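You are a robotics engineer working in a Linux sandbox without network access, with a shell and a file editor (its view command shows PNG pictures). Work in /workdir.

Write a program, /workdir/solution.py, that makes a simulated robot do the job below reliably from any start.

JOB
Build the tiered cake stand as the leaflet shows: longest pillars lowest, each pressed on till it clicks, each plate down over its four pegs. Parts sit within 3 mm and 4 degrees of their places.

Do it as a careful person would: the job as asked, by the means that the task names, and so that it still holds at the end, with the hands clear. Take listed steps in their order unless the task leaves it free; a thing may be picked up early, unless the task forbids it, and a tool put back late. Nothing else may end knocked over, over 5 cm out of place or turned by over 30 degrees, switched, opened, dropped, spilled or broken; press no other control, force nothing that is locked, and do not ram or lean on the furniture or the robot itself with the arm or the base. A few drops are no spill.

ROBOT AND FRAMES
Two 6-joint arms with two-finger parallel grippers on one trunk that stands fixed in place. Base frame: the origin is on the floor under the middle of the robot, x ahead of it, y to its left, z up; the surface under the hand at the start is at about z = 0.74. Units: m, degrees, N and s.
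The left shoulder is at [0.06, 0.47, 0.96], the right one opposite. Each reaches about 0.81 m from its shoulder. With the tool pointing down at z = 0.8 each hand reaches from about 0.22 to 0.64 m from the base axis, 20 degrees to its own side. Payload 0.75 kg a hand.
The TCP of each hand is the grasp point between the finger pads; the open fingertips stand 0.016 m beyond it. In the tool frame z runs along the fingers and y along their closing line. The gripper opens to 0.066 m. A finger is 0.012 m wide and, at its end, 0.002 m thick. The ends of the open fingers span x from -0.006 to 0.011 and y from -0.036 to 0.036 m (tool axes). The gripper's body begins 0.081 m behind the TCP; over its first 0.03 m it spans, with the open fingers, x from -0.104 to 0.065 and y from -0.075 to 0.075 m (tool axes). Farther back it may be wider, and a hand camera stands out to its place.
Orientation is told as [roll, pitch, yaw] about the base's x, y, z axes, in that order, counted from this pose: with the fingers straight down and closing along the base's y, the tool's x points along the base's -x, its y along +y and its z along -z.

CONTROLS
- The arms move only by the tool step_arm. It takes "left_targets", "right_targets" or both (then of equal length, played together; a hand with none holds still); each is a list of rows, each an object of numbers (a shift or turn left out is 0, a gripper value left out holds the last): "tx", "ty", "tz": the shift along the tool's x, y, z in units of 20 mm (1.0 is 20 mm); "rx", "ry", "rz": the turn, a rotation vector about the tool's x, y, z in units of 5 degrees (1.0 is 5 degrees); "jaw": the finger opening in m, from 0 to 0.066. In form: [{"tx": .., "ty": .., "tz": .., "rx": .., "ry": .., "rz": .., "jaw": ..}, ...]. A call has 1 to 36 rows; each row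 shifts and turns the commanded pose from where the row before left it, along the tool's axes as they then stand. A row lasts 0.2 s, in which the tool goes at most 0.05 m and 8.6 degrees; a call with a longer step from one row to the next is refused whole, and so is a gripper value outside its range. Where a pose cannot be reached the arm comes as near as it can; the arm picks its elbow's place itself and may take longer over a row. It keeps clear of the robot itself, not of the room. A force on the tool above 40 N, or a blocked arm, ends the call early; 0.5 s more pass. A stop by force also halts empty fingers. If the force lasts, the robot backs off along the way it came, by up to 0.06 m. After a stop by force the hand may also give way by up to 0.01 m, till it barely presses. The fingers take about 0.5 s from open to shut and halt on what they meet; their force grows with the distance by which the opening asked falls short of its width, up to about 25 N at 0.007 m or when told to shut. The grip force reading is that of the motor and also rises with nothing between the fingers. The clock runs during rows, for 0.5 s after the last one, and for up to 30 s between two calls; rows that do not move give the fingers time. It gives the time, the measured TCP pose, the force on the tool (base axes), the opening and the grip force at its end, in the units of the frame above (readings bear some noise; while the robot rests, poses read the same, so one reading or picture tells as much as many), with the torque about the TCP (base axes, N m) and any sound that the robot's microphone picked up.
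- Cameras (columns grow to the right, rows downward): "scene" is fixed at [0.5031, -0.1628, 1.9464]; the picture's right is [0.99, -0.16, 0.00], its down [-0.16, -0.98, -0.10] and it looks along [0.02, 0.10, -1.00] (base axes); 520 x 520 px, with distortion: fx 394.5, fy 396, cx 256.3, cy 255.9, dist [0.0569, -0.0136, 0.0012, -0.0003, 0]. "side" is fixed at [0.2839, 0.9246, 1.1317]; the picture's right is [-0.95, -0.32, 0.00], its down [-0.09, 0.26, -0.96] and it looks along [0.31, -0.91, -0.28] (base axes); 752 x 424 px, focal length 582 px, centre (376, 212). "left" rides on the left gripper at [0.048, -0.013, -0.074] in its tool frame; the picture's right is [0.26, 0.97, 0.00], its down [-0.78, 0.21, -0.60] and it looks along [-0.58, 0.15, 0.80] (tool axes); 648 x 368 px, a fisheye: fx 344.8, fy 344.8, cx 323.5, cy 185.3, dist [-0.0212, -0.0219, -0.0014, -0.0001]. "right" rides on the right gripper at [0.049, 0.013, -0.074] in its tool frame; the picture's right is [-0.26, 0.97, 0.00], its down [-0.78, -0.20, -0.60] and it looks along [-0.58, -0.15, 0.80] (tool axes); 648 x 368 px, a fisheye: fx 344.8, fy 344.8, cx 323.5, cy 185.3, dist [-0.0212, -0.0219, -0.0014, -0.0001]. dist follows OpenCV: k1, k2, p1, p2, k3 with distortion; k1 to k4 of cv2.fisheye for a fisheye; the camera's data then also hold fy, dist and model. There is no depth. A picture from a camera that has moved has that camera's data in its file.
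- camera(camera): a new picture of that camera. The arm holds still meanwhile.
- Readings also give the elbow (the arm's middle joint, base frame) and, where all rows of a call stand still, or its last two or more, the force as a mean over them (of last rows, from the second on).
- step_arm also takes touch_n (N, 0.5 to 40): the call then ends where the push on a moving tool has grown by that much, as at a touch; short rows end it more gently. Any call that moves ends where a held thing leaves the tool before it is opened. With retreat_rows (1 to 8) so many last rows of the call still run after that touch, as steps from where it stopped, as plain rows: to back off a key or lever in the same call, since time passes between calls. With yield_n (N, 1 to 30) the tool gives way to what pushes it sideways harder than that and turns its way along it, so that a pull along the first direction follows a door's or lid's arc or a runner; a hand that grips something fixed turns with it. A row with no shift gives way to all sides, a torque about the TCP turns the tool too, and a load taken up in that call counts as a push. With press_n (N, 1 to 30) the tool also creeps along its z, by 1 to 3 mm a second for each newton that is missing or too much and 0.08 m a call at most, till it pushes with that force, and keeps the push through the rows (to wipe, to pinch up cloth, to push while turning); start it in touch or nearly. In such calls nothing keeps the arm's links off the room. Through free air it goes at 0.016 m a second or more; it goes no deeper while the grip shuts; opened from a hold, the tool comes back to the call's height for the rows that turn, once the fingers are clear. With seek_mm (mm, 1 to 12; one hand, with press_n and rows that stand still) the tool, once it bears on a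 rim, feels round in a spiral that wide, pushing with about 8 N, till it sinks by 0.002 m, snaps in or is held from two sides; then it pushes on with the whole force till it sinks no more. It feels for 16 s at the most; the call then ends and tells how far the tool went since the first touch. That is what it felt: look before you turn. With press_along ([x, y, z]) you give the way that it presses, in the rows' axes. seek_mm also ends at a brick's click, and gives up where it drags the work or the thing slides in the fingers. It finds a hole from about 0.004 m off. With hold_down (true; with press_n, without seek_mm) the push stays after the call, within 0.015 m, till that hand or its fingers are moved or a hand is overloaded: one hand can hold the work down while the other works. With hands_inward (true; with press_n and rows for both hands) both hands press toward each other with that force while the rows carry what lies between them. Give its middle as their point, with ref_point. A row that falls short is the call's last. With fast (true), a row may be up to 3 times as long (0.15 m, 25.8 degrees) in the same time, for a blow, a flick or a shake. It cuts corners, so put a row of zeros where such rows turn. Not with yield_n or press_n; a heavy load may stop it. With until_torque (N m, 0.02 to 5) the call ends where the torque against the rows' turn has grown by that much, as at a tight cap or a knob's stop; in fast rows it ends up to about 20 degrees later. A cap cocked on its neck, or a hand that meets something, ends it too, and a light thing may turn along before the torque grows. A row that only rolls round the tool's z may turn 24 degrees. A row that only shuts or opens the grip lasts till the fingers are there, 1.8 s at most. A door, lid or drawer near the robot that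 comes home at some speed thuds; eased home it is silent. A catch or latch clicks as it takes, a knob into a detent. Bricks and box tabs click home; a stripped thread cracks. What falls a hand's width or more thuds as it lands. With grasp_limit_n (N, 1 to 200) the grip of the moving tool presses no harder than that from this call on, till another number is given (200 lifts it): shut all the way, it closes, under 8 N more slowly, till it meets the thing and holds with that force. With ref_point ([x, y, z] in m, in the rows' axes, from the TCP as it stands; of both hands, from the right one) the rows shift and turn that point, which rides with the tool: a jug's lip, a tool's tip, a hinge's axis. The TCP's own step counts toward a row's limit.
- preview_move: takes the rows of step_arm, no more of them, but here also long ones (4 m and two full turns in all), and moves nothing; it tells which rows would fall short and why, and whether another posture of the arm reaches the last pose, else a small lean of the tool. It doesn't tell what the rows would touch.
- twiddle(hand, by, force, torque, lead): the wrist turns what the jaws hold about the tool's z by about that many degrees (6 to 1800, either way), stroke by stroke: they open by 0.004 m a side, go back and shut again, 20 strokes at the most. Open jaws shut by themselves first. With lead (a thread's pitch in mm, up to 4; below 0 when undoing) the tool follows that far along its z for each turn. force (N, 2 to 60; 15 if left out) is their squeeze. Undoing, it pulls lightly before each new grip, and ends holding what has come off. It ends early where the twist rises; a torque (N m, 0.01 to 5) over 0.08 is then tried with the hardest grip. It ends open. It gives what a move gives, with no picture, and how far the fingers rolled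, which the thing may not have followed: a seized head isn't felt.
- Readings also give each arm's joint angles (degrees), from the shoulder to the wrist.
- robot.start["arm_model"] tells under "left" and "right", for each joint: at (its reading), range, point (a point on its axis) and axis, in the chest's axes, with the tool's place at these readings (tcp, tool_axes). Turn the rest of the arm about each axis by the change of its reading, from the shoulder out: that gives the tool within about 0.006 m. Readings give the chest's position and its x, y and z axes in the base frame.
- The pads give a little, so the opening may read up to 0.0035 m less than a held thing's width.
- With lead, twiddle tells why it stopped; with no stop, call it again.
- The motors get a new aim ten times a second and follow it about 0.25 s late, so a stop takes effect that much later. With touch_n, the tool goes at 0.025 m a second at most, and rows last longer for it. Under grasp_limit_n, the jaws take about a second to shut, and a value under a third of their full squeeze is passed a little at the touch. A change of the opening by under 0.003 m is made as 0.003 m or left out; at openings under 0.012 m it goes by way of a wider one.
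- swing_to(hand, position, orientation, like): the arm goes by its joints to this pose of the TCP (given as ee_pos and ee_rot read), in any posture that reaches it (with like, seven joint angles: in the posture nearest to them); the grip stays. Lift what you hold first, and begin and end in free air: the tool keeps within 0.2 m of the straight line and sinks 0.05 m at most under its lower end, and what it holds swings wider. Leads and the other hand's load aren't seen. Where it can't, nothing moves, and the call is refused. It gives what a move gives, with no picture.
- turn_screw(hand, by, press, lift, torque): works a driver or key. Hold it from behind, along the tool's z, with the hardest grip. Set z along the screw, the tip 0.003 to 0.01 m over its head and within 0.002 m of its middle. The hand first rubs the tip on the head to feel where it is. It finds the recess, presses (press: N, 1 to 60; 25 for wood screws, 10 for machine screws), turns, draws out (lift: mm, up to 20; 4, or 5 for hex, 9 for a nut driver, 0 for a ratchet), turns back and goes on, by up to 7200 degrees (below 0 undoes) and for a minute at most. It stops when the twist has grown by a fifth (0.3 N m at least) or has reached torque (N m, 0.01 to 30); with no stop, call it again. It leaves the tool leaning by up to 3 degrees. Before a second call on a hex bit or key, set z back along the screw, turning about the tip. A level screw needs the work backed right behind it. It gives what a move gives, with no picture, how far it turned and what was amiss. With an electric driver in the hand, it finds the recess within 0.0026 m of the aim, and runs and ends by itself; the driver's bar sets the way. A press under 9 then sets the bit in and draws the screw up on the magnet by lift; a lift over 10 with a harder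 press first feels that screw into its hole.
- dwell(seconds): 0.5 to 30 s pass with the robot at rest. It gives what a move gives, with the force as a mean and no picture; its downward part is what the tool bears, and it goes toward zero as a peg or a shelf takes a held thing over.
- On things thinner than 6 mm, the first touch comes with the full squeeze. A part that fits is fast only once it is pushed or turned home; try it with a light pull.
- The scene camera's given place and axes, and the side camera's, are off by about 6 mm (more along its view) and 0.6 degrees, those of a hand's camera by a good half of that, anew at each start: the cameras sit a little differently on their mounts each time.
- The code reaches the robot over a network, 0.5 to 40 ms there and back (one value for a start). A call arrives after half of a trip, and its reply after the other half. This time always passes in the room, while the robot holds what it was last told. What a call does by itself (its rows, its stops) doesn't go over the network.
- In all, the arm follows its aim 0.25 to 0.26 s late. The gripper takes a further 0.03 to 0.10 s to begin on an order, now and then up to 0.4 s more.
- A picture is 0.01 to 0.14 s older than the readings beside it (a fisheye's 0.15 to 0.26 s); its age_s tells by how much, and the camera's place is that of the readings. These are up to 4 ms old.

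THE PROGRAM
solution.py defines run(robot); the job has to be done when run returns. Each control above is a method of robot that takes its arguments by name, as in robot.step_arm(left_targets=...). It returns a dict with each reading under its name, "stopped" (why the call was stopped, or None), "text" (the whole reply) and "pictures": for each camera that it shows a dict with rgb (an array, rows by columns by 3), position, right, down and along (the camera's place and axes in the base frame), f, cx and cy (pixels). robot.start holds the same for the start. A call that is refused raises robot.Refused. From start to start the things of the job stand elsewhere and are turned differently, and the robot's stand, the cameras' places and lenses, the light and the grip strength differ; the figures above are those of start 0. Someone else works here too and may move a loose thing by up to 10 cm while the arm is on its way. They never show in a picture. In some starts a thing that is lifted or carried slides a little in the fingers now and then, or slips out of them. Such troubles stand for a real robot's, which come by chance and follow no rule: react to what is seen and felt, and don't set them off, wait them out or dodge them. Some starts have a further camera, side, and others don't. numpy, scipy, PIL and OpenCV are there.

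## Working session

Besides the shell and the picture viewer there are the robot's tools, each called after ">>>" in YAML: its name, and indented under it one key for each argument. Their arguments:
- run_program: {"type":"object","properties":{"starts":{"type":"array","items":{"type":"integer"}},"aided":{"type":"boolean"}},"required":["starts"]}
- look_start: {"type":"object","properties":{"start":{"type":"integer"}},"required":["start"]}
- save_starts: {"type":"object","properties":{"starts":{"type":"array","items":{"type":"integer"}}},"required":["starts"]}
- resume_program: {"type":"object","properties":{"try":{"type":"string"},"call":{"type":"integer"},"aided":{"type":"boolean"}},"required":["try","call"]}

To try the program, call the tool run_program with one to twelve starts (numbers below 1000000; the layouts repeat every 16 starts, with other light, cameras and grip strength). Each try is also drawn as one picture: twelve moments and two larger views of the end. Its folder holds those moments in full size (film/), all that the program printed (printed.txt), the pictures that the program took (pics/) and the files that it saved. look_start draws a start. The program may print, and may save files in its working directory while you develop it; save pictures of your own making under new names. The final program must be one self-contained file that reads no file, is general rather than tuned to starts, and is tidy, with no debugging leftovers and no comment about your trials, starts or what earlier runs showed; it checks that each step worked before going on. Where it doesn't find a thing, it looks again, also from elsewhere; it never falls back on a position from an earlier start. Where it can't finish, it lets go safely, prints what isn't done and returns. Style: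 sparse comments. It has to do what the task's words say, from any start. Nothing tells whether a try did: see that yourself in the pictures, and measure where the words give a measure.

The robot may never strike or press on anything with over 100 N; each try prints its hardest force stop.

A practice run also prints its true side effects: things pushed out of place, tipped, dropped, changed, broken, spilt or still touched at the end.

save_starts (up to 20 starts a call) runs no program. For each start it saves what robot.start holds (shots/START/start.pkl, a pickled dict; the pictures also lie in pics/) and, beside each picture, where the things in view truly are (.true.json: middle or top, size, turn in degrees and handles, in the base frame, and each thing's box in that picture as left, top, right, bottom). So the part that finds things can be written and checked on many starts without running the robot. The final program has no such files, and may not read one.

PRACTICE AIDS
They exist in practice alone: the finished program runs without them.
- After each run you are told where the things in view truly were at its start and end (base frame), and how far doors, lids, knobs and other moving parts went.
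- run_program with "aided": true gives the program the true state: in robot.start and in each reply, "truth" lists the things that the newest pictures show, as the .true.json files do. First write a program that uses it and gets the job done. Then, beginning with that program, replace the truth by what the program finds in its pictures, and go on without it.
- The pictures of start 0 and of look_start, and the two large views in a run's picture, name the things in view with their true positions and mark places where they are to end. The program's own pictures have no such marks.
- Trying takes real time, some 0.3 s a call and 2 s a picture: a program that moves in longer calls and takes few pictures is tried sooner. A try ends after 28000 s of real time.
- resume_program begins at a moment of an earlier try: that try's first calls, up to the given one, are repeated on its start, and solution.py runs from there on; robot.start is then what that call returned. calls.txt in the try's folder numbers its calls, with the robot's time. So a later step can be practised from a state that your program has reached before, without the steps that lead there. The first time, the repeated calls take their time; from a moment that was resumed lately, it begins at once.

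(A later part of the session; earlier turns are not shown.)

```bash
cd /workdir; ls; wc -l m/*.py t/*.py; cat m/a_geom.py m/b_parts.py
```

```text
m
pics
runs
shots
solution.py
src
start0
t
v
  187 m/a_geom.py
   71 m/b_parts.py
  265 m/c_view.py
  153 m/d_track.py
  160 m/e_pillars.py
  164 m/f_arm.py
  253 m/g_plan.py
   14 t/cache.py
    9 t/cal.py
   58 t/common.py
   15 t/det.py
    9 t/det2.py
   14 t/det3.py
    4 t/fails.py
   16 t/fing.py
   30 t/fing2.py
   11 t/fing3.py
    6 t/fing4.py
    9 t/g1.py
   35 t/geo.py
   13 t/geo2.py
   13 t/ov.py
   32 t/plan.py
   12 t/plan2.py
   29 t/prof.py
   23 t/res.py
    9 t/sh1.py
   12 t/sh2.py
   11 t/top.py
 1637 total
"""Builds the tiered cake stand.

The hand cameras track the plates, which also calibrates the soft arms as they work. Each part is
looked at again just before it is taken, and each step is checked before the next one begins.
"""
import functools
import itertools
from collections import namedtuple

import cv2
import numpy as np
from scipy import ndimage
from scipy.spatial import ConvexHull
from scipy.spatial.transform import Rotation

rad = np.radians
norm = np.linalg.norm
UP = np.array([0.0, 0.0, 1.0])
DOWN_POSE = np.diag([-1.0, 1.0, -1.0])
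TABLE = 0.740


class Trouble(Exception):
    """A step did not work."""


# ---------------------------------------------------------------- geometry

def rot(axis, angle):
    c, s = np.cos(angle), np.sin(angle)
    i, j = (axis + 1) % 3, (axis + 2) % 3
    R = np.eye(3)
    R[i, i], R[j, j], R[j, i], R[i, j] = c, c, s, -s
    return R


def spin(vector):
    return cv2.Rodrigues(np.array(vector, float))[0]


def turn_between(A, B):
    """The rotation vector that takes pose A to pose B, in A's axes."""
    return Rotation.from_matrix(A[:3, :3].T @ B[:3, :3]).as_rotvec()


def pose(R=None, p=(0, 0, 0)):
    M = np.eye(4)
    M[:3, 3] = p
    if R is not None:
        M[:3, :3] = R
    return M


def inverse(M):
    return pose(M[:3, :3].T, -M[:3, :3].T @ M[:3, 3])


def moved(M, shift):
    return pose(M[:3, :3], M[:3, 3] + shift)


def apply(M, points):
    return np.asarray(points) @ M[:3, :3].T + M[:3, 3]


def unit(v):
    return v / (norm(v, axis=-1, keepdims=True) + 1e-12)


def ring(radius, count, z=0.0, phase=0.0):
    a = phase + np.arange(count) * 2 * np.pi / count
    return np.stack([radius * np.cos(a), radius * np.sin(a), np.full(count, z)], 1)


def along(axis, p):
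    """A pose at p whose z is the given axis."""
    z = unit(np.asarray(axis, float))
    x = unit(np.cross([0, 1, 0] if abs(z[2]) > 0.7 else UP, z))
    return pose(np.stack([x, np.cross(z, x), z], 1), p)


def twists(axes, points):
    axes = np.asarray(axes, float)
    return np.hstack([np.cross(points, axes), axes]).T


def free_twists(axes, point):
    """Three shifts along and three turns about the given axes."""
    return np.hstack([np.vstack([axes.T, np.zeros((3, 3))]), twists(axes, point)])


def cylinder_gaps(points, cylinders):
    """Signed distances, points by cylinders (rows of foot, axis, length, radius)."""
    foot, axis, length, radius = cylinders[:, :3], cylinders[:, 3:6], cylinders[:, 6], cylinders[:, 7]
    h = points @ axis.T - (foot * axis).sum(1)
    square = (points ** 2).sum(1)[:, None] - 2 * points @ foot.T + (foot ** 2).sum(1)
    out = np.sqrt(np.maximum(square - h * h, 0)) - radius
    past = np.maximum(-h, h - length)
    return np.hypot(np.maximum(out, 0), np.maximum(past, 0)) + np.minimum(np.maximum(out, past), 0)


def cylinder_hits(eye, rays, cylinders):
    """How far each ray goes before it meets a cylinder."""
    if not len(cylinders):
        return np.full(len(rays), np.inf)
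    offset, axis = eye - cylinders[:, :3], cylinders[:, 3:6]
    h, dh = (offset * axis).sum(1), rays @ axis.T + 1e-9
    a, b = np.maximum(1 - dh * dh, 1e-9), rays @ offset.T - h * dh
    root = b * b - a * ((offset ** 2).sum(1) - h * h - cylinders[:, 7] ** 2)
    half = np.sqrt(np.maximum(root, 0))
    ends = -h / dh, (cylinders[:, 6] - h) / dh
    near = np.maximum((-b - half) / a, np.minimum(*ends))
    far = np.minimum((-b + half) / a, np.maximum(*ends))
    return np.where((root > 0) & (near < far) & (near > 0), near, np.inf).min(1)


# ---------------------------------------------------------------- the arms' build

UPPER_ARM, ELBOW_BEND, FOREARM, HAND = 0.30583, rad(11.21), 0.3, 0.1998
JOINT_LOW = rad([-172, -101, 24, -172, -102, -172])
JOINT_HIGH = rad([172, 67, 175, 172, 123, 172])
SIDES = {"right": 1, "left": -1}


def shoulder(side):
    return np.array([0.06, -0.47 * SIDES[side], 0.96])


def chain(side, q):
    """The tool's pose, and each joint's axis and a point on it."""
    s, top = SIDES[side], shoulder(side)
    upper = rot(2, s * q[0]) @ rot(1, q[1])
    elbow = top + upper @ [np.sin(ELBOW_BEND), 0, np.cos(ELBOW_BEND)] * UPPER_ARM
    fore = upper @ rot(1, q[2])
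    wrist = elbow + fore[:, 2] * FOREARM
    rolled = fore @ rot(2, s * q[3])
    hand = rolled @ rot(1, q[4]) @ rot(2, s * q[5])
    axes = np.array([s * UP, upper[:, 1], upper[:, 1], s * fore[:, 2], rolled[:, 1], s * hand[:, 2]])
    return pose(hand, wrist + hand[:, 2] * HAND), axes, np.array([top, top, elbow, wrist, wrist, wrist])


def forward(side, q):
    return chain(side, q)[0]


def postures(side, M):
    """The joint angles that give a tool pose, one set for each flip of the wrist."""
    s = SIDES[side]
    w = M[:3, 3] - M[:3, 2] * HAND - shoulder(side)
    c = (w @ w - UPPER_ARM ** 2 - FOREARM ** 2) / (2 * UPPER_ARM * FOREARM)
    if abs(c) > 1:
        return []
    bend, yaw = np.arccos(c), np.arctan2(w[1], w[0])
    lean = np.arctan2(np.hypot(w[0], w[1]), w[2]) - np.arctan2(FOREARM * np.sin(bend), UPPER_ARM + FOREARM * c)
    W = (rot(2, yaw) @ rot(1, lean + bend)).T @ M[:3, :3]
    return [np.array([s * yaw, lean - ELBOW_BEND, bend + ELBOW_BEND, s * np.arctan2(k * W[1, 2], k * W[0, 2]),
                      k * np.arccos(np.clip(W[2, 2], -1, 1)), s * np.arctan2(k * W[2, 1], -k * W[2, 0])])
            for k in (1, -1)]


def weight_torques(side, q, load=0.0):
    M, axes, points = chain(side, q)
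    top, elbow, wrist = points[1:4]
    masses = [(0.8, 0.3 * top + 0.7 * elbow), (0.73, 0.4 * elbow + 0.6 * wrist),
              (0.72, apply(M, [-0.01, 0, -0.13])), (load, M[:3, 3])]
    torques = np.zeros(6)
    for last, (mass, centre) in zip((2, 3, 6, 6), masses):
        lever = centre - points[:last]
        torques[:last] += 9.81 * mass * (lever[:, 0] * axes[:last, 1] - lever[:, 1] * axes[:last, 0])
    return torques


def tool_axes(heading, tilt, roll):
    """Fingers tilted from straight down toward a heading; with roll 0 the camera is underneath."""
    return rot(2, heading) @ rot(1, -tilt) @ DOWN_POSE @ rot(2, roll)


FINGER_X = 0.0034


def finger_hulls(jaw):
    """Corners of each finger's wedge and knuckle, in the tool's axes."""
    wedge = [(0.005, 0.002, 0.016), (0.0185, 0.023, -0.043)]
    knuckle = [(0.0185, 0.023, -0.043), (0.026, 0.024, -0.049), (0.028, 0.024, -0.057), (0.021, 0.028, -0.075)]
    return [np.array([(FINGER_X + sx * x, sy * (jaw / 2 + outer * y), z)
                      for x, y, z in part for sx in (1, -1) for outer in (0, 1)])
            for part in (wedge, knuckle) for sy in (1, -1)]


# ---------------------------------------------------------------- the parts

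PEG_RADIUS, PEG_HEIGHT, KNOB_RADIUS, KNOB_HEIGHT, COLLAR, SHAFT = 0.0045, 0.010, 0.009, 0.016, 0.012, 0.0088
PILLAR_NAMES = "long", "medium", "short"
PILLAR_BODY = 0.074, 0.060, 0.046
Shape = namedtuple("Shape", "name radius white thickness holes pegs knob")
SHAPES = (Shape("base", 0.120, 0.1158, 0.018, 0, 0.072, 0),
          Shape("large plate", 0.098, 0.0938, 0.006, 0.072, 0.054, KNOB_HEIGHT),
          Shape("medium plate", 0.078, 0.0738, 0.006, 0.054, 0.036, KNOB_HEIGHT),
          Shape("small plate", 0.058, 0.0538, 0.006, 0.036, 0, 0.038))


def upright(M, pieces):
    """Cylinder rows for pieces (x, y, bottom, top, radius) of a part at pose M."""
    pieces = np.array(pieces, float)
    return np.column_stack([apply(M, pieces[:, :3]), np.tile(M[:3, 2], (len(pieces), 1)),
                            pieces[:, 3] - pieces[:, 2], pieces[:, 4]])


class Pillar:
    """Its pose lies in the middle of its foot, with z toward its peg."""

    def __init__(self, tier, M):
        self.tier, self.M, self.mass = tier, M, 0.02

    @property
    def body(self):
        return PILLAR_BODY[self.tier]

    @property
    def middle(self):
        return apply(self.M, UP * self.body / 2)

    @property
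    def standing(self):
        return abs(self.M[2, 2]) > 0.7

    def cylinders(self, M=None):
        top = self.body
        return upright(self.M if M is None else M,
                       [(0, 0, 0, top - 0.001, SHAFT), (0, 0, 0, 0.003, COLLAR),
                        (0, 0, top - 0.0035, top - 0.0006, COLLAR - 0.0002), (0, 0, top - 0.001, top + 0.0062, 0.0037)])


class Plate:
    """Its pose lies in the middle of its top face; holes lie on its axes, pegs between them."""

    def __init__(self, level):
        self.level, self.shape, self.M = level, SHAPES[level], None
        self.mass = 15 * self.shape.radius ** 2
        self.holes = ring(self.shape.holes, 4 if self.shape.holes else 0)
        self.pegs = ring(self.shape.pegs, 4 if self.shape.pegs else 0, phase=np.pi / 4)
        self.filled = set()
        self.placed = level == 0
        self.turn_known = False

    def pillars(self):
        return [Pillar(self.level, self.M @ pose(p=self.pegs[i])) for i in sorted(self.filled)]

    def cylinders(self, M=None):
        shape = self.shape
        pieces = [(0, 0, -shape.thickness, 0, shape.radius)]
        pieces += [(x, y, 0, PEG_HEIGHT, PEG_RADIUS) for x, y, _ in self.pegs]
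        pieces += [(0, 0, 0, shape.knob, KNOB_RADIUS)] if shape.knob else []
        return upright(self.M if M is None else M, pieces)


def solids(things):
    return np.vstack([np.zeros((0, 8))] + [thing.cylinders() for thing in things])
```

```bash
cd /workdir; cat m/c_view.py m/d_track.py
```

```text
# ---------------------------------------------------------------- pictures

Marks = namedtuple("Marks", "points normals targets sigmas swell")


def no_marks():
    return Marks(np.zeros((0, 3)), np.zeros((0, 2)), np.zeros(0), np.zeros(0), np.zeros(0))


def joined(marks):
    return Marks(*map(np.concatenate, zip(no_marks(), *marks)))


def camera_pose(picture):
    u, _, vt = np.linalg.svd(np.array([picture["right"], picture["down"], picture["along"]], float).T)
    return pose(u @ vt, picture["position"])


def sample(image, pixels):
    return ndimage.map_coordinates(image, [pixels[..., 1], pixels[..., 0]], order=1, mode="nearest")


def peak(scores):
    """The place and height of each row's maximum, and whether it lies inside the row."""
    rows, best = np.arange(len(scores)), scores.argmax(1)
    at = np.clip(best, 1, scores.shape[1] - 2)
    before, top, after = scores[rows, at - 1], scores[rows, at], scores[rows, at + 1]
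    shift = 0.5 * (before - after) / np.minimum(before - 2 * top + after, -1e-9)
    return at + np.clip(shift, -1, 1), top, at == best


def goldness(red, green, blue):
    """About 0.2 on wood and over 0.4 on gold, the narrow white glints on gold included."""
    gold = 1.6 * np.log(green + 6) - np.log(blue + 6) - 0.6 * np.log(red + 6)
    glint = cv2.morphologyEx(green, cv2.MORPH_TOPHAT, cv2.getStructuringElement(cv2.MORPH_ELLIPSE, (19, 19)))
    near = cv2.dilate(cv2.blur(gold, (3, 3)), cv2.getStructuringElement(cv2.MORPH_ELLIPSE, (17, 17))) > 0.4
    return gold + 0.55 * near * np.clip(glint / 30 - 0.3, 0, 1) * np.clip((green - 150) / 60, 0, 1)


class View:
    """A picture, its lens and the camera's pose M."""

    def __init__(self, picture):
        self.rgb = np.asarray(picture["rgb"])
        self.focal = np.array([picture["f"], picture.get("fy", picture["f"])], float)
        self.centre = np.array([picture["cx"], picture["cy"]], float)
        self.k = np.array(picture.get("dist", np.zeros(5)), float)
        self.fisheye = picture.get("model") == "fisheye"
        self.M = camera_pose(picture)
        self.red, self.green, self.blue = cv2.split(cv2.GaussianBlur(self.rgb.astype(np.float32), (0, 0), 0.7))
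        self.gold = goldness(self.red, self.green, self.blue)
        self.free = np.zeros(self.blue.shape, np.uint8)
        self.free[3:-3, 3:-3] = 1

    @property
    def eye(self):
        return self.M[:3, 3]

    def _bent(self, angle):
        t, k = np.minimum(angle, 1.35) ** 2, self.k
        return 1 + t * (k[0] + t * (k[1] + t * (k[2] + t * k[3])))

    def lens(self, X):
        if self.fisheye:
            r = np.hypot(X[..., 0], X[..., 1]) + 1e-12
            angle = np.arctan2(r, X[..., 2])
            return X[..., :2] * (angle * self._bent(angle) / r)[..., None] * self.focal + self.centre
        x, y, k = X[..., 0] / X[..., 2], X[..., 1] / X[..., 2], self.k
        r = np.minimum(x * x + y * y, 2.0)
        g = 1 + r * (k[0] + r * (k[1] + r * k[4]))
        return np.stack([x * g + 2 * k[2] * x * y + k[3] * (r + 2 * x * x),
                         y * g + 2 * k[3] * x * y + k[2] * (r + 2 * y * y)], -1) * self.focal + self.centre

    def project(self, points):
        return self.lens((np.asarray(points) - self.eye) @ self.M[:3, :3])

    def rays(self, pixels):
        """World directions of a hand camera's pixels."""
        m = (pixels - self.centre) / self.focal
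        angle = bent = norm(m, axis=-1, keepdims=True) + 1e-12
        for _ in range(4):
            angle = bent / self._bent(angle)
        return np.concatenate([m * np.sin(angle) / bent, np.cos(angle)], -1) @ self.M[:3, :3].T

    def shows(self, pixels):
        h, w = self.free.shape
        x, y = np.clip(pixels[..., 0], 0, w - 1), np.clip(pixels[..., 1], 0, h - 1)
        return self.free[y.astype(int), x.astype(int)] > 0

    def sees(self, points, cylinders, margin=0.002):
        to = points - self.eye
        return self.shows(self.project(points)) & (cylinder_hits(self.eye, unit(to), cylinders)
                                                   > norm(to, axis=1) - margin)

    def outline(self, points):
        return cv2.convexHull(np.clip(self.project(points), -3000, 3000).round().astype(np.int32))

    def silhouette(self, cylinders):
        mask = np.zeros_like(self.free)
        for row in cylinders:
            count = 20 if row[7] < 0.02 else 60
            corners = apply(along(row[3:6], row[:3]), np.vstack([ring(row[7], count), ring(row[7], count, row[6])]))
            ahead = unit(corners - self.eye) @ self.M[:3, 2]
            if ahead.max() > 0.4:
                cv2.fillConvexPoly(mask, self.outline(corners[ahead > -0.5]), 1)
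        return mask

    def hide(self, cylinders):
        self.free[cv2.dilate(self.silhouette(cylinders), np.ones((11, 11))) > 0] = 0

    def clear_of_fingers(self, points):
        """Which points lie in the picture with no finger in front of them."""
        pixels = self.project(points)
        clear = np.all((pixels > 6) & (pixels < np.array(self.free.shape[::-1]) - 7), axis=1)
        for corners in finger_hulls(self.jaw):
            faces = ConvexHull(apply(self.tool, corners)).equations
            toward = (points - self.eye) @ faces[:, :3].T + 1e-12
            cuts = (0.001 - faces[:, :3] @ self.eye - faces[:, 3]) / toward
            clear &= np.where(toward < 0, cuts, 0).max(1) > np.where(toward > 0, cuts, 1).min(1).clip(max=1)
        return clear

    def hide_fingers(self, tool, jaw, margin):
        h, w = self.free.shape
        hidden = np.zeros_like(self.free)
        for corners in finger_hulls(jaw):
            edges = [np.linspace(a, b, 6) for a, b in itertools.combinations(apply(tool, corners), 2)]
            cv2.fillConvexPoly(hidden, self.outline(np.vstack(edges)), 1)
        y, x = np.ogrid[:h, :w]
        self.free[:] = 0
        self.free[3:-3, 3:-3] = 1
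        self.free[cv2.distanceTransform(1 - hidden, cv2.DIST_L2, 3) <= margin] = 0
        self.free[np.hypot(x - self.centre[0], y - self.centre[1]) > 0.96 * self.focal[0]] = 0

    def slopes(self, points, normals):
        """How each point's pixel moves along its normal under a twist of the world."""
        steps = self.project(points[:, None] + 1e-5 * np.eye(3)) - self.project(points)[:, None]
        g = np.einsum("nij,nj->ni", steps, normals) / 1e-5
        return np.hstack([g, np.cross(points, g)])

    def misses(self, marks, M):
        """The marks' errors in pixels for a part at pose M, and their slopes."""
        points = apply(M, marks.points)
        return (self.project(points) * marks.normals).sum(1) - marks.targets, self.slopes(points, marks.normals)

    def profiles(self, image, pixels, normals, reach):
        return sample(image, pixels[:, None] + np.arange(-reach, reach + 1)[:, None] * normals[:, None])

    def white_of(self, plate):
        r = plate.shape.white
        pixels = self.project(apply(plate.M, np.vstack([ring(0.88 * r, 40), ring(0.4 * r, 20)])))
        pixels = pixels[self.shows(pixels)].astype(int)
        if len(pixels) < 5:
            return np.full(3, 255.0)
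        colours = self.rgb[pixels[:, 1], pixels[:, 0]].astype(float)
        return np.median(colours[colours[:, 2] >= np.median(colours[:, 2])], 0) + 1


def find_discs(view, shape, height, around, span, count=3):
    """Likely middles of a white disc of this shape within span of a point."""
    step = 0.002
    radius = shape.white / step
    n = int((span + 1.2 * shape.white) / step)
    offsets = np.arange(-n, n + 1) * step
    grid = np.stack(np.broadcast_arrays(around[0] + offsets, around[1] + offsets[:, None], height), -1)
    pixels = view.project(grid)
    shown = cv2.erode(view.shows(pixels).astype(np.float32), np.ones((5, 5)))
    blue = cv2.GaussianBlur(sample(view.blue, pixels), (0, 0), 1.0)
    gy, gx = np.gradient(np.log(blue + 25))
    weight = shown / np.maximum(np.hypot(gx, gy), 0.05)
    bright = shown * np.clip(blue / (np.percentile(blue[shown > 0], 97) + 1) if shown.any() else 0, 0, 1)
    m = int(1.15 * radius)
    y, x = np.mgrid[-m:m + 1, -m:m + 1].astype(np.float32)
    r = np.hypot(x, y) + 1e-6

    def total(image, kernel):
        return cv2.filter2D(image.astype(np.float32), -1, kernel.astype(np.float32), borderType=cv2.BORDER_CONSTANT)

    def mean(image, band):
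        return total(image, band) / np.maximum(total(shown, band), 0.4 * band.sum())

    score = 0
    for scale in (0.95, 1.0, 1.05):
        band = np.exp(-0.5 * ((r - scale * radius) / 1.5) ** 2)
        edge = -(total(gx * weight, band * x / r) + total(gy * weight, band * y / r))
        score = np.maximum(score, edge / np.maximum(total(shown, band), 0.4 * band.sum()))
    score = score * mean(bright, (r > 0.75 * radius) & (r < 0.92 * radius))
    score[np.hypot(offsets, offsets[:, None]) > span] = 0
    found = []
    for _ in range(count):
        at = np.unravel_index(score.argmax(), score.shape)
        found.append((score[at], grid[at]))
        score[norm(grid - grid[at], axis=-1) < 0.025] = 0
    return [(value, point) for value, point in found if value > 0.2]


def rim_marks(view, plate, blockers, reach):
    """Where the plate's white face ends, and how many such points should show."""
    local = ring(plate.shape.white, 96)
    local = local[view.sees(apply(plate.M, local), blockers)]
    pixels = view.project(apply(plate.M, local))
    tangents = unit(view.project(apply(plate.M, local @ rot(2, 1e-3))) - pixels)
    normals = tangents[:, ::-1] * [1, -1]
    normals *= np.sign(((view.project(apply(plate.M, local * 1.01)) - pixels) * normals).sum(1))[:, None]
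    if not len(local):
        return no_marks(), 0
    white = view.white_of(plate)
    red, blue = (view.profiles(image, pixels, normals, reach + 3) / white[c] for image, c in ((view.red, 0), (view.blue, 2)))
    bright = np.clip(blue[:, :-4] / 0.75, 0, 1) ** 2
    drop, dimming = blue[:, 1:-3] - blue[:, 3:-1], red[:, 1:-3] - red[:, 3:-1]
    gilding = (drop - 0.9 * dimming) * bright
    rows, rough = np.arange(len(local)), gilding.argmax(1)
    at, _, inside = peak(drop - 0.5 * np.maximum(np.abs(np.arange(drop.shape[1]) - rough[:, None]) - 1, 0))
    good = inside & (np.abs(at - rough) < 1.4) & (gilding[rows, rough] > 0.04)
    at -= reach + 1
    good &= view.shows(pixels + at[:, None] * normals)
    # In glare the gilding fades, and the edge found may be the outer one.
    clear = (dimming[rows, rough] < 0.55 * drop[rows, rough]) & (gilding[rows, rough] > 0.12)
    sigmas = np.where(clear, 0.8, 0.004 * view.focal[0] / norm(plate.M[:3, 3] - view.eye) + 1)
    return Marks(local[good], normals[good], ((pixels * normals).sum(1) + at)[good], sigmas[good],
                 np.ones(good.sum())), len(local)


def spots_of(plate):
    """Middles and radii of the holes and bare pegs."""
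    return ([(hole + UP * (0.0007 if plate.placed else -0.0004), 0.005) for hole in plate.holes]
            + [(peg + UP * 0.0039, 0.005) for i, peg in enumerate(plate.pegs) if i not in plate.filled])


def spot_marks(view, plate, blockers, reach):
    """Where the holes and pegs show as dark spots, and how many should."""
    marks, expected = [], 0
    for local, radius in spots_of(plate):
        around = apply(plate.M, local + ring(1.7 * radius, 8))
        point = apply(plate.M, local)
        size = radius * view.focal[0] / norm(point - view.eye)
        if size < 2.5 or not view.sees(around, blockers, 0.004).all():
            continue
        expected += 1
        pixel, half = view.project(point), int(1.5 * size) + reach + 1
        corner = np.maximum(pixel.round().astype(int) - half, 0)
        window = view.blue[corner[1]:corner[1] + 2 * half + 1, corner[0]:corner[0] + 2 * half + 1]
        white = np.percentile(window, 70)
        labels, count = ndimage.label(window < min(0.78 * white, 0.5 * (white + window.min())))
        rim = set(np.concatenate([labels[0], labels[-1], labels[:, 0], labels[:, -1]]))
        spots = []
        for label in set(range(1, count + 1)) - rim:
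            moments = cv2.moments(cv2.convexHull(np.argwhere(labels == label)[:, ::-1].astype(np.int32)))
            if 0.12 < moments["m00"] / (np.pi * size ** 2) < 2.0:
                spots.append(corner + np.array([moments["m10"], moments["m01"]]) / moments["m00"])
        spot = min(spots, key=lambda s: norm(s - pixel), default=None)
        if spot is not None and norm(spot - pixel) < reach + 0.3 * size:
            marks.append(Marks(np.array([local, local]), np.eye(2), spot, np.full(2, 0.3 + 0.04 * size), np.zeros(2)))
    return joined(marks), expected


def best_turn(view, plate, blockers):
    """The turn about its axis that lays the plate's holes and pegs on dark spots."""
    local = np.array([spot for spot, _ in spots_of(plate)])
    turns = rad(np.arange(-45, 45, 1.5))
    points = np.vstack([apply(plate.M, local @ rot(2, turn).T) for turn in turns])
    dark = 1 - sample(cv2.GaussianBlur(view.blue, (0, 0), 1.5), view.project(points)) / view.white_of(plate)[2]
    dark = np.where(view.sees(points, blockers, 0.004), np.clip(dark, 0, 0.6), 0.1)
    return turns[dark.reshape(len(turns), -1).sum(1).argmax()]


# ---------------------------------------------------------------- calibration and tracking

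def soft_weights(errors, sigmas):
    return 1 / (sigmas ** 2 + 0.5 * errors ** 2)


class Tracker:
    """An iterated Kalman filter over each arm's errors and the plates' poses.

    An arm's state is its joint offsets, its sag per N m, its camera's mounting error and the small
    error left over in its latest picture.
    """
    OFFSET, SAG, MOUNT, SLACK, ARM = slice(0, 6), slice(6, 12), slice(12, 18), slice(18, 24), 24
    SLACK_SIGMA = np.r_[[0.0005] * 3, [rad(0.12)] * 3]

    def __init__(self, mounts):
        self.mounts = mounts
        self.plates = [Plate(level) for level in range(4)]
        arm = np.r_[rad([2, 1.5, 1.5, 3, 3, 3]), rad([1e-3, 0.08, 0.15, 0.3, 0.3, 1e-3]),
                    0.0025, 0.0025, 0.004, rad([0.5] * 3), self.SLACK_SIGMA]
        self.P = np.diag(np.r_[arm, arm, np.ones(24), 0.5] ** 2)
        self.x = np.zeros(len(self.P))

    def _arm(self, side):
        first = self.ARM * (side == "left")
        return np.arange(first, first + self.ARM)

    def _plate(self, plate):
        return 2 * self.ARM + 6 * plate.level + np.arange(6)

    def _reset(self, where, values, sigmas):
        self.x[where], self.P[where], self.P[:, where] = values, 0, 0
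        self.P[where, where] = np.square(sigmas)

    def _place(self, plate):
        x = self.x[self._plate(plate)]
        plate.M = pose(spin([x[3], x[4], 0]) @ rot(2, x[5]), x[:3])

    def expect(self, plate, M, across, height, tilt, turn):
        self._reset(self._plate(plate), np.r_[M[:3, 3], -M[1, 2], M[0, 2], np.arctan2(M[1, 0], M[0, 0])],
                    [across, across, height, tilt, tilt, turn])
        self._place(plate)

    def loosen(self, plate, across, turn):
        where = self._plate(plate)[[0, 1, 5]]
        self.P[where, where] += np.square([across, across, turn])

    def joint_error(self, side, q, load=0.0):
        x = self.x[self._arm(side)]
        return x[self.OFFSET] + x[self.SAG] * weight_torques(side, q, load)

    def mount(self, side):
        error = self.x[self._arm(side)][self.MOUNT]
        return self.mounts[side] @ pose(spin(error[3:]), error[:3])

    def _aim(self, view):
        """Sets the view's pose from the state and gives its twists for that arm's state."""
        slack = self.x[self._arm(view.side)][self.SLACK]
        tool, axes, points = chain(view.side, view.q + self.joint_error(view.side, view.q, view.load))
        view.tool = pose(spin(slack[3:]) @ tool[:3, :3], tool[:3, 3] + slack[:3])
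        view.M = view.tool @ self.mount(view.side)
        joints = twists(axes, points)
        return np.hstack([joints, joints * weight_torques(view.side, view.q, view.load),
                          free_twists(view.M[:3, :3].T, view.eye), free_twists(np.eye(3), tool[:3, 3])])

    def _relative(self, view, plate):
        """The plate's twist against the camera for each state."""
        self._place(plate)
        T = np.zeros((6, len(self.x)))
        T[:, self._arm(view.side)] = -self._aim(view)
        T[:, self._plate(plate)] = free_twists(np.eye(3), plate.M[:3, 3])
        return T

    def begin(self, view):
        arm = self._arm(view.side)
        self._reset(arm[self.SLACK], 0, self.SLACK_SIGMA)
        self._aim(view)
        doubt = np.sqrt(self.P[arm[self.MOUNT], arm[self.MOUNT]][:3].sum())
        view.hide_fingers(view.tool, view.jaw, 5 + 4000 * doubt)

    def _settle(self, view, plate, marks, prior, stiffness):
        for _ in range(2):
            T = self._relative(view, plate)
            errors, slopes = view.misses(marks, plate.M)
            J = slopes @ T
            J[:, -1] = marks.swell
            errors = errors + marks.swell * self.x[-1]
            w = soft_weights(errors, marks.sigmas)
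            A = stiffness + J.T @ (J * w[:, None])
            self.x = self.x - np.linalg.solve(A, stiffness @ (self.x - prior) + J.T @ (w * errors))
        self._relative(view, plate)
        return A, np.abs(view.misses(marks, plate.M)[0] + marks.swell * self.x[-1])

    def _fit(self, view, plate, others, guess):
        prior, stiffness = self.x.copy(), np.linalg.inv(self.P)
        if guess is not None:
            middle = Marks(np.zeros((2, 3)), np.eye(2), view.project(guess), np.ones(2), np.zeros(2))
            errors, slopes = view.misses(middle, plate.M)
            J = slopes @ self._relative(view, plate)
            self.x = self.x - self.P @ J.T @ np.linalg.solve(J @ self.P @ J.T + np.eye(2), errors)
            self._settle(view, plate, middle, prior, stiffness)
        reaches = (10, 6, 5, 4) if guess is not None else (6, 5, 4)
        for reach in reaches:
            blockers = np.vstack([others, solids(plate.pillars())])
            rim, rim_count = rim_marks(view, plate, blockers, reach)
            if len(rim.targets) < 18:
                return False
            if reach == 5 and spots_of(plate) and not plate.turn_known:
                turn = self._plate(plate)[5]
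                self.x[turn] = prior[turn] = self.x[turn] + best_turn(view, plate, blockers)
                self._place(plate)
            spots, spot_count = spot_marks(view, plate, blockers, reach + 2) if reach <= 5 else (no_marks(), 0)
            posts = post_marks(view, plate, others, reach) if reach <= 5 and len(plate.filled) == 4 else no_marks()
            A, errors = self._settle(view, plate, joined([rim, posts, spots]), prior, stiffness)
        on_rim = (errors[:len(rim.targets)] < 0.5 + rim.sigmas).sum()
        on_spot = (errors[len(errors) - len(spots.targets):].reshape(-1, 2).max(1) < 3.5 * spots.sigmas[::2]).sum()
        surprise = (self.x - prior) @ stiffness @ (self.x - prior)
        view.note = (plate.level, on_rim, rim_count, on_spot, spot_count, round(surprise, 1))  # DEV
        view.marks = getattr(view, "marks", {}); view.marks[plate.level] = (rim, spots)  # DEV
        found = on_rim / rim_count + (on_spot + 0.5) / (spot_count + 1)
        if found < 1.15 or surprise > 40 or (on_spot < 2 and spots_of(plate) and not plate.turn_known):
            return False
        self.P = np.linalg.inv(A)
        plate.turn_known = True
        return True

    def track(self, view, plate, others):
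        """Refines the state from one plate. None: it is hardly in view. False: it is not there."""
        self._reset([-1], 0, [0.5])
        T = self._relative(view, plate)
        rim = apply(plate.M, ring(plate.shape.white, 32))
        to = view.eye - plate.M[:3, 3]
        if view.sees(rim, np.vstack([others, solids(plate.pillars())])).mean() < 0.22 or norm(to) > 0.55 or to[2] < 0.35 * norm(to):
            return None
        shift = np.hstack([np.eye(3), np.cross(plate.M[:3, 3], np.eye(3))])[:2] @ T
        doubt = np.sqrt(np.trace(shift @ self.P @ shift.T))
        guesses = [None] if doubt * view.focal[0] / norm(to) < 6 else []
        guesses += [point for _, point in find_discs(view, plate.shape, plate.M[2, 3], plate.M[:3, 3],
                                                     min(3 * doubt + 0.01, 0.16), 2)]
        prior = self.x.copy()
        for guess in guesses:
            if self._fit(view, plate, others, guess):
                break
            self.x = prior.copy()
            self._relative(view, plate)
        else:
            return False
        for other in self.plates:
            if other.M is not None:
                self._place(other)
        return True
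```

```bash
cd /workdir; cat m/e_pillars.py m/f_arm.py
```

```text
# ---------------------------------------------------------------- finding pillars

def outline_points(view, cylinders):
    """Points of a pillar's outline, with their pixels and outward normals."""
    M = along(cylinders[0, 3:6], cylinders[0, :3])
    eye = apply(inverse(M), view.eye)
    points, tangents = [], []
    for row in cylinders[1:]:
        bottom = (row[:3] - M[:3, 3]) @ M[:3, 2]
        count = int(np.clip(row[7] * view.focal[0] / norm(row[:3] - view.eye), 8, 40))
        for z in (bottom, bottom + row[6]):
            points.append(ring(row[7], count, z))
            tangents.append(ring(1, count, phase=np.pi / 2))
    heights = np.arange(0.014, cylinders[0, 6] - 0.008, 0.005)
    for sign in (1, -1):
        angle = np.arctan2(eye[1], eye[0]) + sign * np.arccos(min(1, SHAFT / np.hypot(eye[0], eye[1])))
        points.append(ring(SHAFT, 1, phase=angle) + heights[:, None] * UP)
        tangents.append(np.tile(UP, (len(heights), 1)))
    points, tangents = apply(M, np.vstack(points)), np.vstack(tangents) @ M[:3, :3].T
    pixels = view.project(points)
    normals = unit(view.project(points + 1e-4 * tangents) - pixels)[:, ::-1] * [1, -1]
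    ahead, behind = (np.isfinite(cylinder_hits(view.eye, view.rays(pixels + step * normals), cylinders))
                     for step in (0.3, -0.3))
    edge = ahead != behind
    return points[edge], pixels[edge], (normals * np.where(ahead, -1, 1)[:, None])[edge]


def edge_marks(view, pillar, others, reach, held=False):
    """Where the pillar's gold ends, and how many such points should show."""
    own = pillar.cylinders()
    points, pixels, normals = outline_points(view, own)
    beside = view.rays(pixels + 3 * normals)
    good = np.isinf(cylinder_hits(view.eye, beside, np.vstack([own, others])))
    good &= cylinder_hits(view.eye, view.rays(pixels), others) > norm(points - view.eye, axis=1)
    good &= view.clear_of_fingers(points) if held else view.shows(pixels) & view.shows(pixels + 3 * normals)
    points, pixels, normals = points[good], pixels[good], normals[good]
    if not len(points):
        return no_marks(), 0
    gold = np.clip(view.profiles(view.gold, pixels, normals, reach + 4), 0, 0.55)
    colour = np.stack([view.profiles(image, pixels, normals, reach + 4) for image in (view.red, view.green, view.blue)])
    drop = (gold[:, :-6] + gold[:, 1:-5] - gold[:, 5:-1] - gold[:, 6:]) / 2
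    steps = np.arange(-reach - 1, reach + 2)
    contrast = norm(colour[..., 2:-4] - colour[..., 4:-2], axis=0)
    merit = np.maximum(drop, 0) * np.sqrt(contrast) * np.exp(-0.5 * (steps / reach) ** 2)
    rows, rough = np.arange(len(points)), merit.argmax(1)
    at, height, inside = peak(contrast * (np.abs(steps - steps[rough][:, None]) <= 2))
    good = inside & (np.abs(at - rough) < 1.6) & (drop[rows, rough] > 0.13) & (height > 8)
    targets = (pixels * normals).sum(1) + at - reach - 1
    return Marks(apply(inverse(pillar.M), points[good]), normals[good], targets[good], np.full(good.sum(), 0.7),
                 np.ones(good.sum())), len(points)


def post_marks(view, plate, others, reach):
    """The outlines of the pillars that stand on a plate, as marks of the plate."""
    marks, pillars = [], plate.pillars()
    for pillar in pillars:
        own, _ = edge_marks(view, pillar, np.vstack([others, solids(p for p in pillars if p is not pillar)]), reach)
        marks.append(own._replace(points=apply(inverse(plate.M) @ pillar.M, own.points), sigmas=2 * own.sigmas,
                                  swell=0 * own.swell))
    return joined(marks)


def fit_pillar(pillar, views, others, sigmas, reaches=(8, 5, 3), held=False):
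    """Moves the pillar onto its outlines; sigmas tell how freely it shifts and turns in its own axes.

    Gives the share of the outline that was found.
    """
    first, middle = pillar.M, pillar.middle
    T = free_twists(first[:3, :3].T, middle)
    x, stiffness = np.zeros(6), np.diag(1 / np.square(sigmas))
    for reach in reaches:
        found = [edge_marks(view, pillar, others, reach, held) for view in views]
        for _ in range(2):
            A, b, near = stiffness.copy(), stiffness @ x, 0
            for view, (marks, _) in zip(views, found):
                errors, slopes = view.misses(marks, pillar.M)
                J, w = slopes @ T, 0.3 * soft_weights(errors, marks.sigmas * reach / 3)
                A, b, near = A + J.T @ (J * w[:, None]), b + J.T @ (w * errors), near + (np.abs(errors) < 1.5).sum()
            x = x - np.linalg.solve(A, b)
            R = first[:3, :3] @ spin(x[3:])
            pillar.M = pose(R, middle + first[:3, :3] @ x[:3] - R[:, 2] * pillar.body / 2)
    return near / (sum(count for _, count in found) + 10)


def fit_loose(pillar, views, others, reaches=(8, 5, 3)):
    if pillar.standing:
        pillar.M = pose(p=pillar.M[:3, 3])
        return fit_pillar(pillar, views, others, [0.005, 0.005, 0.003, 0.003, 0.003, 1e-4], reaches)
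    pillar.M = along(pillar.M[:3, 2], pillar.M[:3, 3])
    return fit_pillar(pillar, views, others, [0.005, 0.003, 0.007, 0.07, 0.15, 1e-4], reaches)


def explain(view, evidence, mask):
    return np.where(cv2.dilate(mask, np.ones((5, 5))) > 0, np.minimum(evidence, 0), evidence)


def gold_evidence(view, plates, pillars=()):
    """Above zero for gold that these things don't explain, below zero where no pillar can be."""
    evidence = np.clip((view.gold - 0.33) / 0.1, -1.5, 1)
    known = view.silhouette(solids(pillars))
    for plate in plates:
        rows = plate.cylinders()
        face = view.silhouette(upright(plate.M, [(0, 0, 0, 0, plate.shape.white - 0.003)]))
        known |= view.silhouette(rows[:1]) & ~face | view.silhouette(np.vstack([rows[1:], solids(plate.pillars())]))
    return explain(view, evidence, known) * view.free


def support(pillar, views, evidences):
    """The evidence within the pillar's outlines: its sum, and its mean."""
    masks = [view.silhouette(pillar.cylinders()) & view.free for view in views]
    total = sum(float(evidence[mask > 0].sum()) for mask, evidence in zip(masks, evidences))
    return total, total / (sum(int(mask.sum()) for mask in masks) + 200)


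def find_pillars(views, plates, known, low, high, floor=TABLE + 0.005):
    """The pillars that lie or stand within a box, the clearest first."""
    step, turns = 0.003, rad(np.arange(0, 180, 10))
    grid = np.stack(np.meshgrid(np.arange(low[0], high[0], step), np.arange(low[1], high[1], step)), -1)
    layers = [np.dstack([grid, np.full(grid.shape[:2], floor + z)]) for z in (0.012, 0.025, 0.038)]
    pixels = [view.project(np.array(layers)) for view in views]
    shown = [view.shows(at) for view, at in zip(views, pixels)]
    y, x = np.mgrid[-9:10, -9:10] * step
    bars = [(np.abs(x * np.cos(a) + y * np.sin(a)) < 0.024) & (np.abs(y * np.cos(a) - x * np.sin(a)) < 0.007)
            for a in turns]
    evidences = [gold_evidence(view, plates, known) for view in views]
    found, tried = [], np.zeros((2,) + grid.shape[:2], bool)
    for _ in range(30):
        hull = sum(sample(cv2.blur(e, (3, 3)), at) * seen for e, at, seen in zip(evidences, pixels, shown))
        hull = (hull / (sum(shown) + 1.0)).astype(np.float32)
        lying = np.array([cv2.filter2D(hull[0], -1, bar / bar.sum()) for bar in bars])
        scores = np.array([cv2.blur(hull.mean(0), (3, 3)), lying.max(0)]) * ~tried
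        if scores.max() < 0.15:
            break
        others, trials = solids([*known, *found, *(p for plate in plates for p in plate.pillars())]), []
        best = np.unravel_index(scores.argmax(), scores.shape)[1:]
        distance = norm(grid - grid[best], axis=-1)
        for kind, score in enumerate(scores * (distance < 0.016)):
            at = np.unravel_index(score.argmax(), score.shape)
            if score[at] < 0.5 * scores.max():
                continue
            tried[kind] |= norm(grid - grid[at], axis=-1) < 0.012
            axis = ring(1, 1, phase=turns[lying[:, at[0], at[1]].argmax()])[0]
            for tier, body in enumerate(PILLAR_BODY):
                starts = [pose(p=[*grid[at], floor])] if kind == 0 else [
                    along(way * axis, layers[0][at] + axis * (slide - way * body / 2))
                    for way in (1, -1) for slide in np.arange(-0.024, 0.025, 0.006)]
                pillars = sorted((Pillar(tier, M) for M in starts), key=lambda p: -support(p, views, evidences)[0])
                trials += {round(p.M[:3, 2] @ axis): p for p in pillars[::-1]}.values()
        shares = [fit_loose(pillar, views, others) for pillar in trials]
        sums = [support(pillar, views, evidences) for pillar in trials]
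        best = int(np.argmax([total * (0.5 + share) for (total, _), share in zip(sums, shares)]))
        trials[best].note = (round(scores.max(), 2), round(shares[best], 2), round(sums[best][1], 2), sorted([int(t * (0.5 + s)) for (t, _), s in zip(sums, shares)])[::-1][:3])  # DEV
        if shares[best] > 0.3 and sums[best][1] > 0.3:
            found.append(trials[best])
            evidences = [explain(view, e, view.silhouette(found[-1].cylinders())) for view, e in zip(views, evidences)]
        else: REJ.append(trials[best])  # DEV
    return found
REJ = []  # DEV


# ---------------------------------------------------------------- moving the arms

STIFFNESS = np.array([43, 265, 227, 10, 37, 10.0])
SAFE_LOW, SAFE_HIGH = rad([-100, -70, 29, -150, 13, -170]), rad([100, 65.5, 150, 150, 120, 170])
PARKED = rad([-20, 0, 70, 0, 100, 0])
WIDE = 0.066


class Link:
    """The robot, its latest readings and the sounds heard."""

    def __init__(self, robot):
        self.robot, self.readings, self.heard = robot, robot.start, ""

    def call(self, control, **arguments):
        self.readings = getattr(self.robot, control)(**arguments)
        self.heard += str(self.readings.get("heard") or "")
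        LOG.call(control, arguments, self.readings)  # DEV
        return self.readings["stopped"]

    def picture(self, camera):
        reply = self.robot.camera(camera=camera)
        LOG.call("camera", dict(camera=camera), reply)  # DEV
        return View(reply["pictures"][camera])

    def tool(self, side):
        turn = Rotation.from_euler("xyz", self.readings[side + "_ee_rot"], degrees=True)
        return pose(turn.as_matrix() @ DOWN_POSE, self.readings[side + "_ee_pos"])


def row_between(A, B):
    step = np.r_[(inverse(A) @ B)[:3, 3] / 0.02, np.degrees(turn_between(A, B)) / 5]
    return dict(zip(("tx", "ty", "tz", "rx", "ry", "rz"), map(float, step)))


class Arm:
    """Steers by joint angles, allowing for the joints' errors, friction and give."""

    def __init__(self, link, tracker, side):
        self.link, self.tracker, self.side = link, tracker, side
        self.command = self.q
        self.lags = rad([[-0.2, -0.25, -0.4, -0.1, -0.05, -0.1], [0.05, 1.25, 0.25, 0.3, 0.3, 0.1]])
        self.pushing = np.zeros(6)
        self.jaw = WIDE
        self.part, self.hold = None, None
        self.lens = View(link.robot.start["pictures"][side])

    def posture(self, M):
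        """The joint readings that go with a pose read from the motors."""
        rough = rad(self.link.readings[self.side + "_joint angles"])[[0, 1, 3, 4, 5, 6]]
        return min(postures(self.side, M), key=lambda q: np.abs(q - rough).sum(), default=rough)

    @property
    def q(self):
        return self.posture(self.link.tool(self.side))

    @property
    def opening(self):
        return self.link.readings[self.side + "_opening"]

    @property
    def load(self):
        return self.part.mass if self.part else 0.0

    def tool_at(self, q):
        return forward(self.side, q + self.tracker.joint_error(self.side, q, self.load))

    @property
    def tool(self):
        return self.tool_at(self.q)

    def solve(self, M, leeway=0.0):
        """The joint readings at which the tool truly has this pose, or None."""
        for q in postures(self.side, M)[:1]:
            q = q - self.tracker.joint_error(self.side, q, self.load)
            if np.all(q > SAFE_LOW - leeway) and np.all(q < SAFE_HIGH + leeway):
                return q
        return None

    def give(self, q, force):
        """How far beyond q the joints must be sent for the tool to push with this force."""
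        M, axes, points = chain(self.side, q)
        return np.cross(axes, M[:3, 3] - points) @ (force + 9.81 * self.load * UP) / STIFFNESS

    def send(self, aims, speed=0.04, **options):
        rows = []
        for aim in aims:
            aim = np.clip(aim, JOINT_LOW + rad(0.5), JOINT_HIGH - rad(0.5))
            for count in itertools.count(1):
                poses = [forward(self.side, q) for q in np.linspace(self.command, aim, count + 1)]
                steps = [row_between(A, B) for A, B in zip(poses, poses[1:])]
                sizes = np.array([list(step.values()) for step in steps])
                if norm(sizes[:, :3], axis=1).max() * 0.02 < speed and norm(sizes[:, 3:], axis=1).max() < 1.65:
                    break
            rows += [dict(step, jaw=float(self.jaw)) for step in steps]
            self.command = aim
        for first in range(0, len(rows), 36):
            stopped = self.link.call("step_arm", **{self.side + "_targets": rows[first:first + 36]}, **options)
            if stopped:
                self.command, self.pushing = self.q - self.lags.mean(0), np.zeros(6)
                raise Trouble("the %s arm was stopped: %s" % (self.side, stopped))

    def follow(self, path, force=np.zeros(3), rest=1, speed=0.04, learn=True):
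        """Takes the joints along a path. A joint trails its aim by a lag that depends on the way it goes."""
        at = self.q
        lag, way, aims = at - self.command + self.pushing, np.zeros(6), []
        for goal in path:
            turning = np.abs(goal - at) > rad([0.02, 0.02, 0.03, 0.08, 0.06, 0.15])
            way = np.where(turning, np.sign(goal - at), way)
            lag = np.where(turning, np.where(way > 0, *self.lags), lag)
            at = np.where(turning, goal, at)
            self.pushing = self.give(at, force)
            aims.append(at - lag + self.pushing)
        self.send(aims + aims[-1:] * rest, speed)
        if learn:
            miss = np.clip(self.q - at, -rad(0.8), rad(0.8)) * np.abs(way)
            self.lags += miss * np.where([way > 0, way < 0], 0.9, 0.45)

    def line_to(self, M, step=0.008):
        start = self.tool
        shift, turn = M[:3, 3] - start[:3, 3], turn_between(start, M)
        count = int(np.ceil(max(norm(shift) / step, norm(turn) / rad(4), 1)))
        path = [self.solve(pose(start[:3, :3] @ spin(turn * t), start[:3, 3] + shift * t), rad(4))
                for t in np.arange(1, count + 1) / count]
        if any(q is None for q in path) or np.abs(np.diff([self.q] + path, axis=0)).max() > rad(25):
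            raise Trouble("the %s arm cannot go there" % self.side)
        return path

    def glide(self, M, step=0.008, **options):
        self.follow(self.line_to(M, step), **options)

    def trim(self, M, tolerance=0.0007, point=np.zeros(3)):
        """Closes in on a pose until a point of the tool is where it should be."""
        for _ in range(5):
            if norm((apply(self.tool, point) - apply(M, point)) * [1, 1, 0.5]) < tolerance:
                break
            self.glide(M, rest=0)

    def relax(self):
        """Lets go of all push without moving."""
        self.pushing = np.zeros(6)
        self.send([self.q - self.lags.mean(0)] * 2, speed=0.015)

    def set_jaw(self, jaw):
        self.jaw = jaw
        self.send([self.command])

    def picture(self):
        view = self.link.picture(self.side)
        view.side, view.jaw, view.load = self.side, self.opening, self.load
        view.q = self.posture(view.M @ inverse(self.tracker.mounts[self.side]))
        self.tracker.begin(view)
        return view

    def field(self):
        """What the camera can see past the fingers and their load, as a view in the tool's axes."""
        self.lens.M = self.tracker.mount(self.side)
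        self.lens.hide_fingers(np.eye(4), self.opening if self.part else WIDE, 14)
        self.lens.free[:12] = 0
        if self.part:
            self.lens.hide(self.part.cylinders(inverse(self.hold)))
        return self.lens
```

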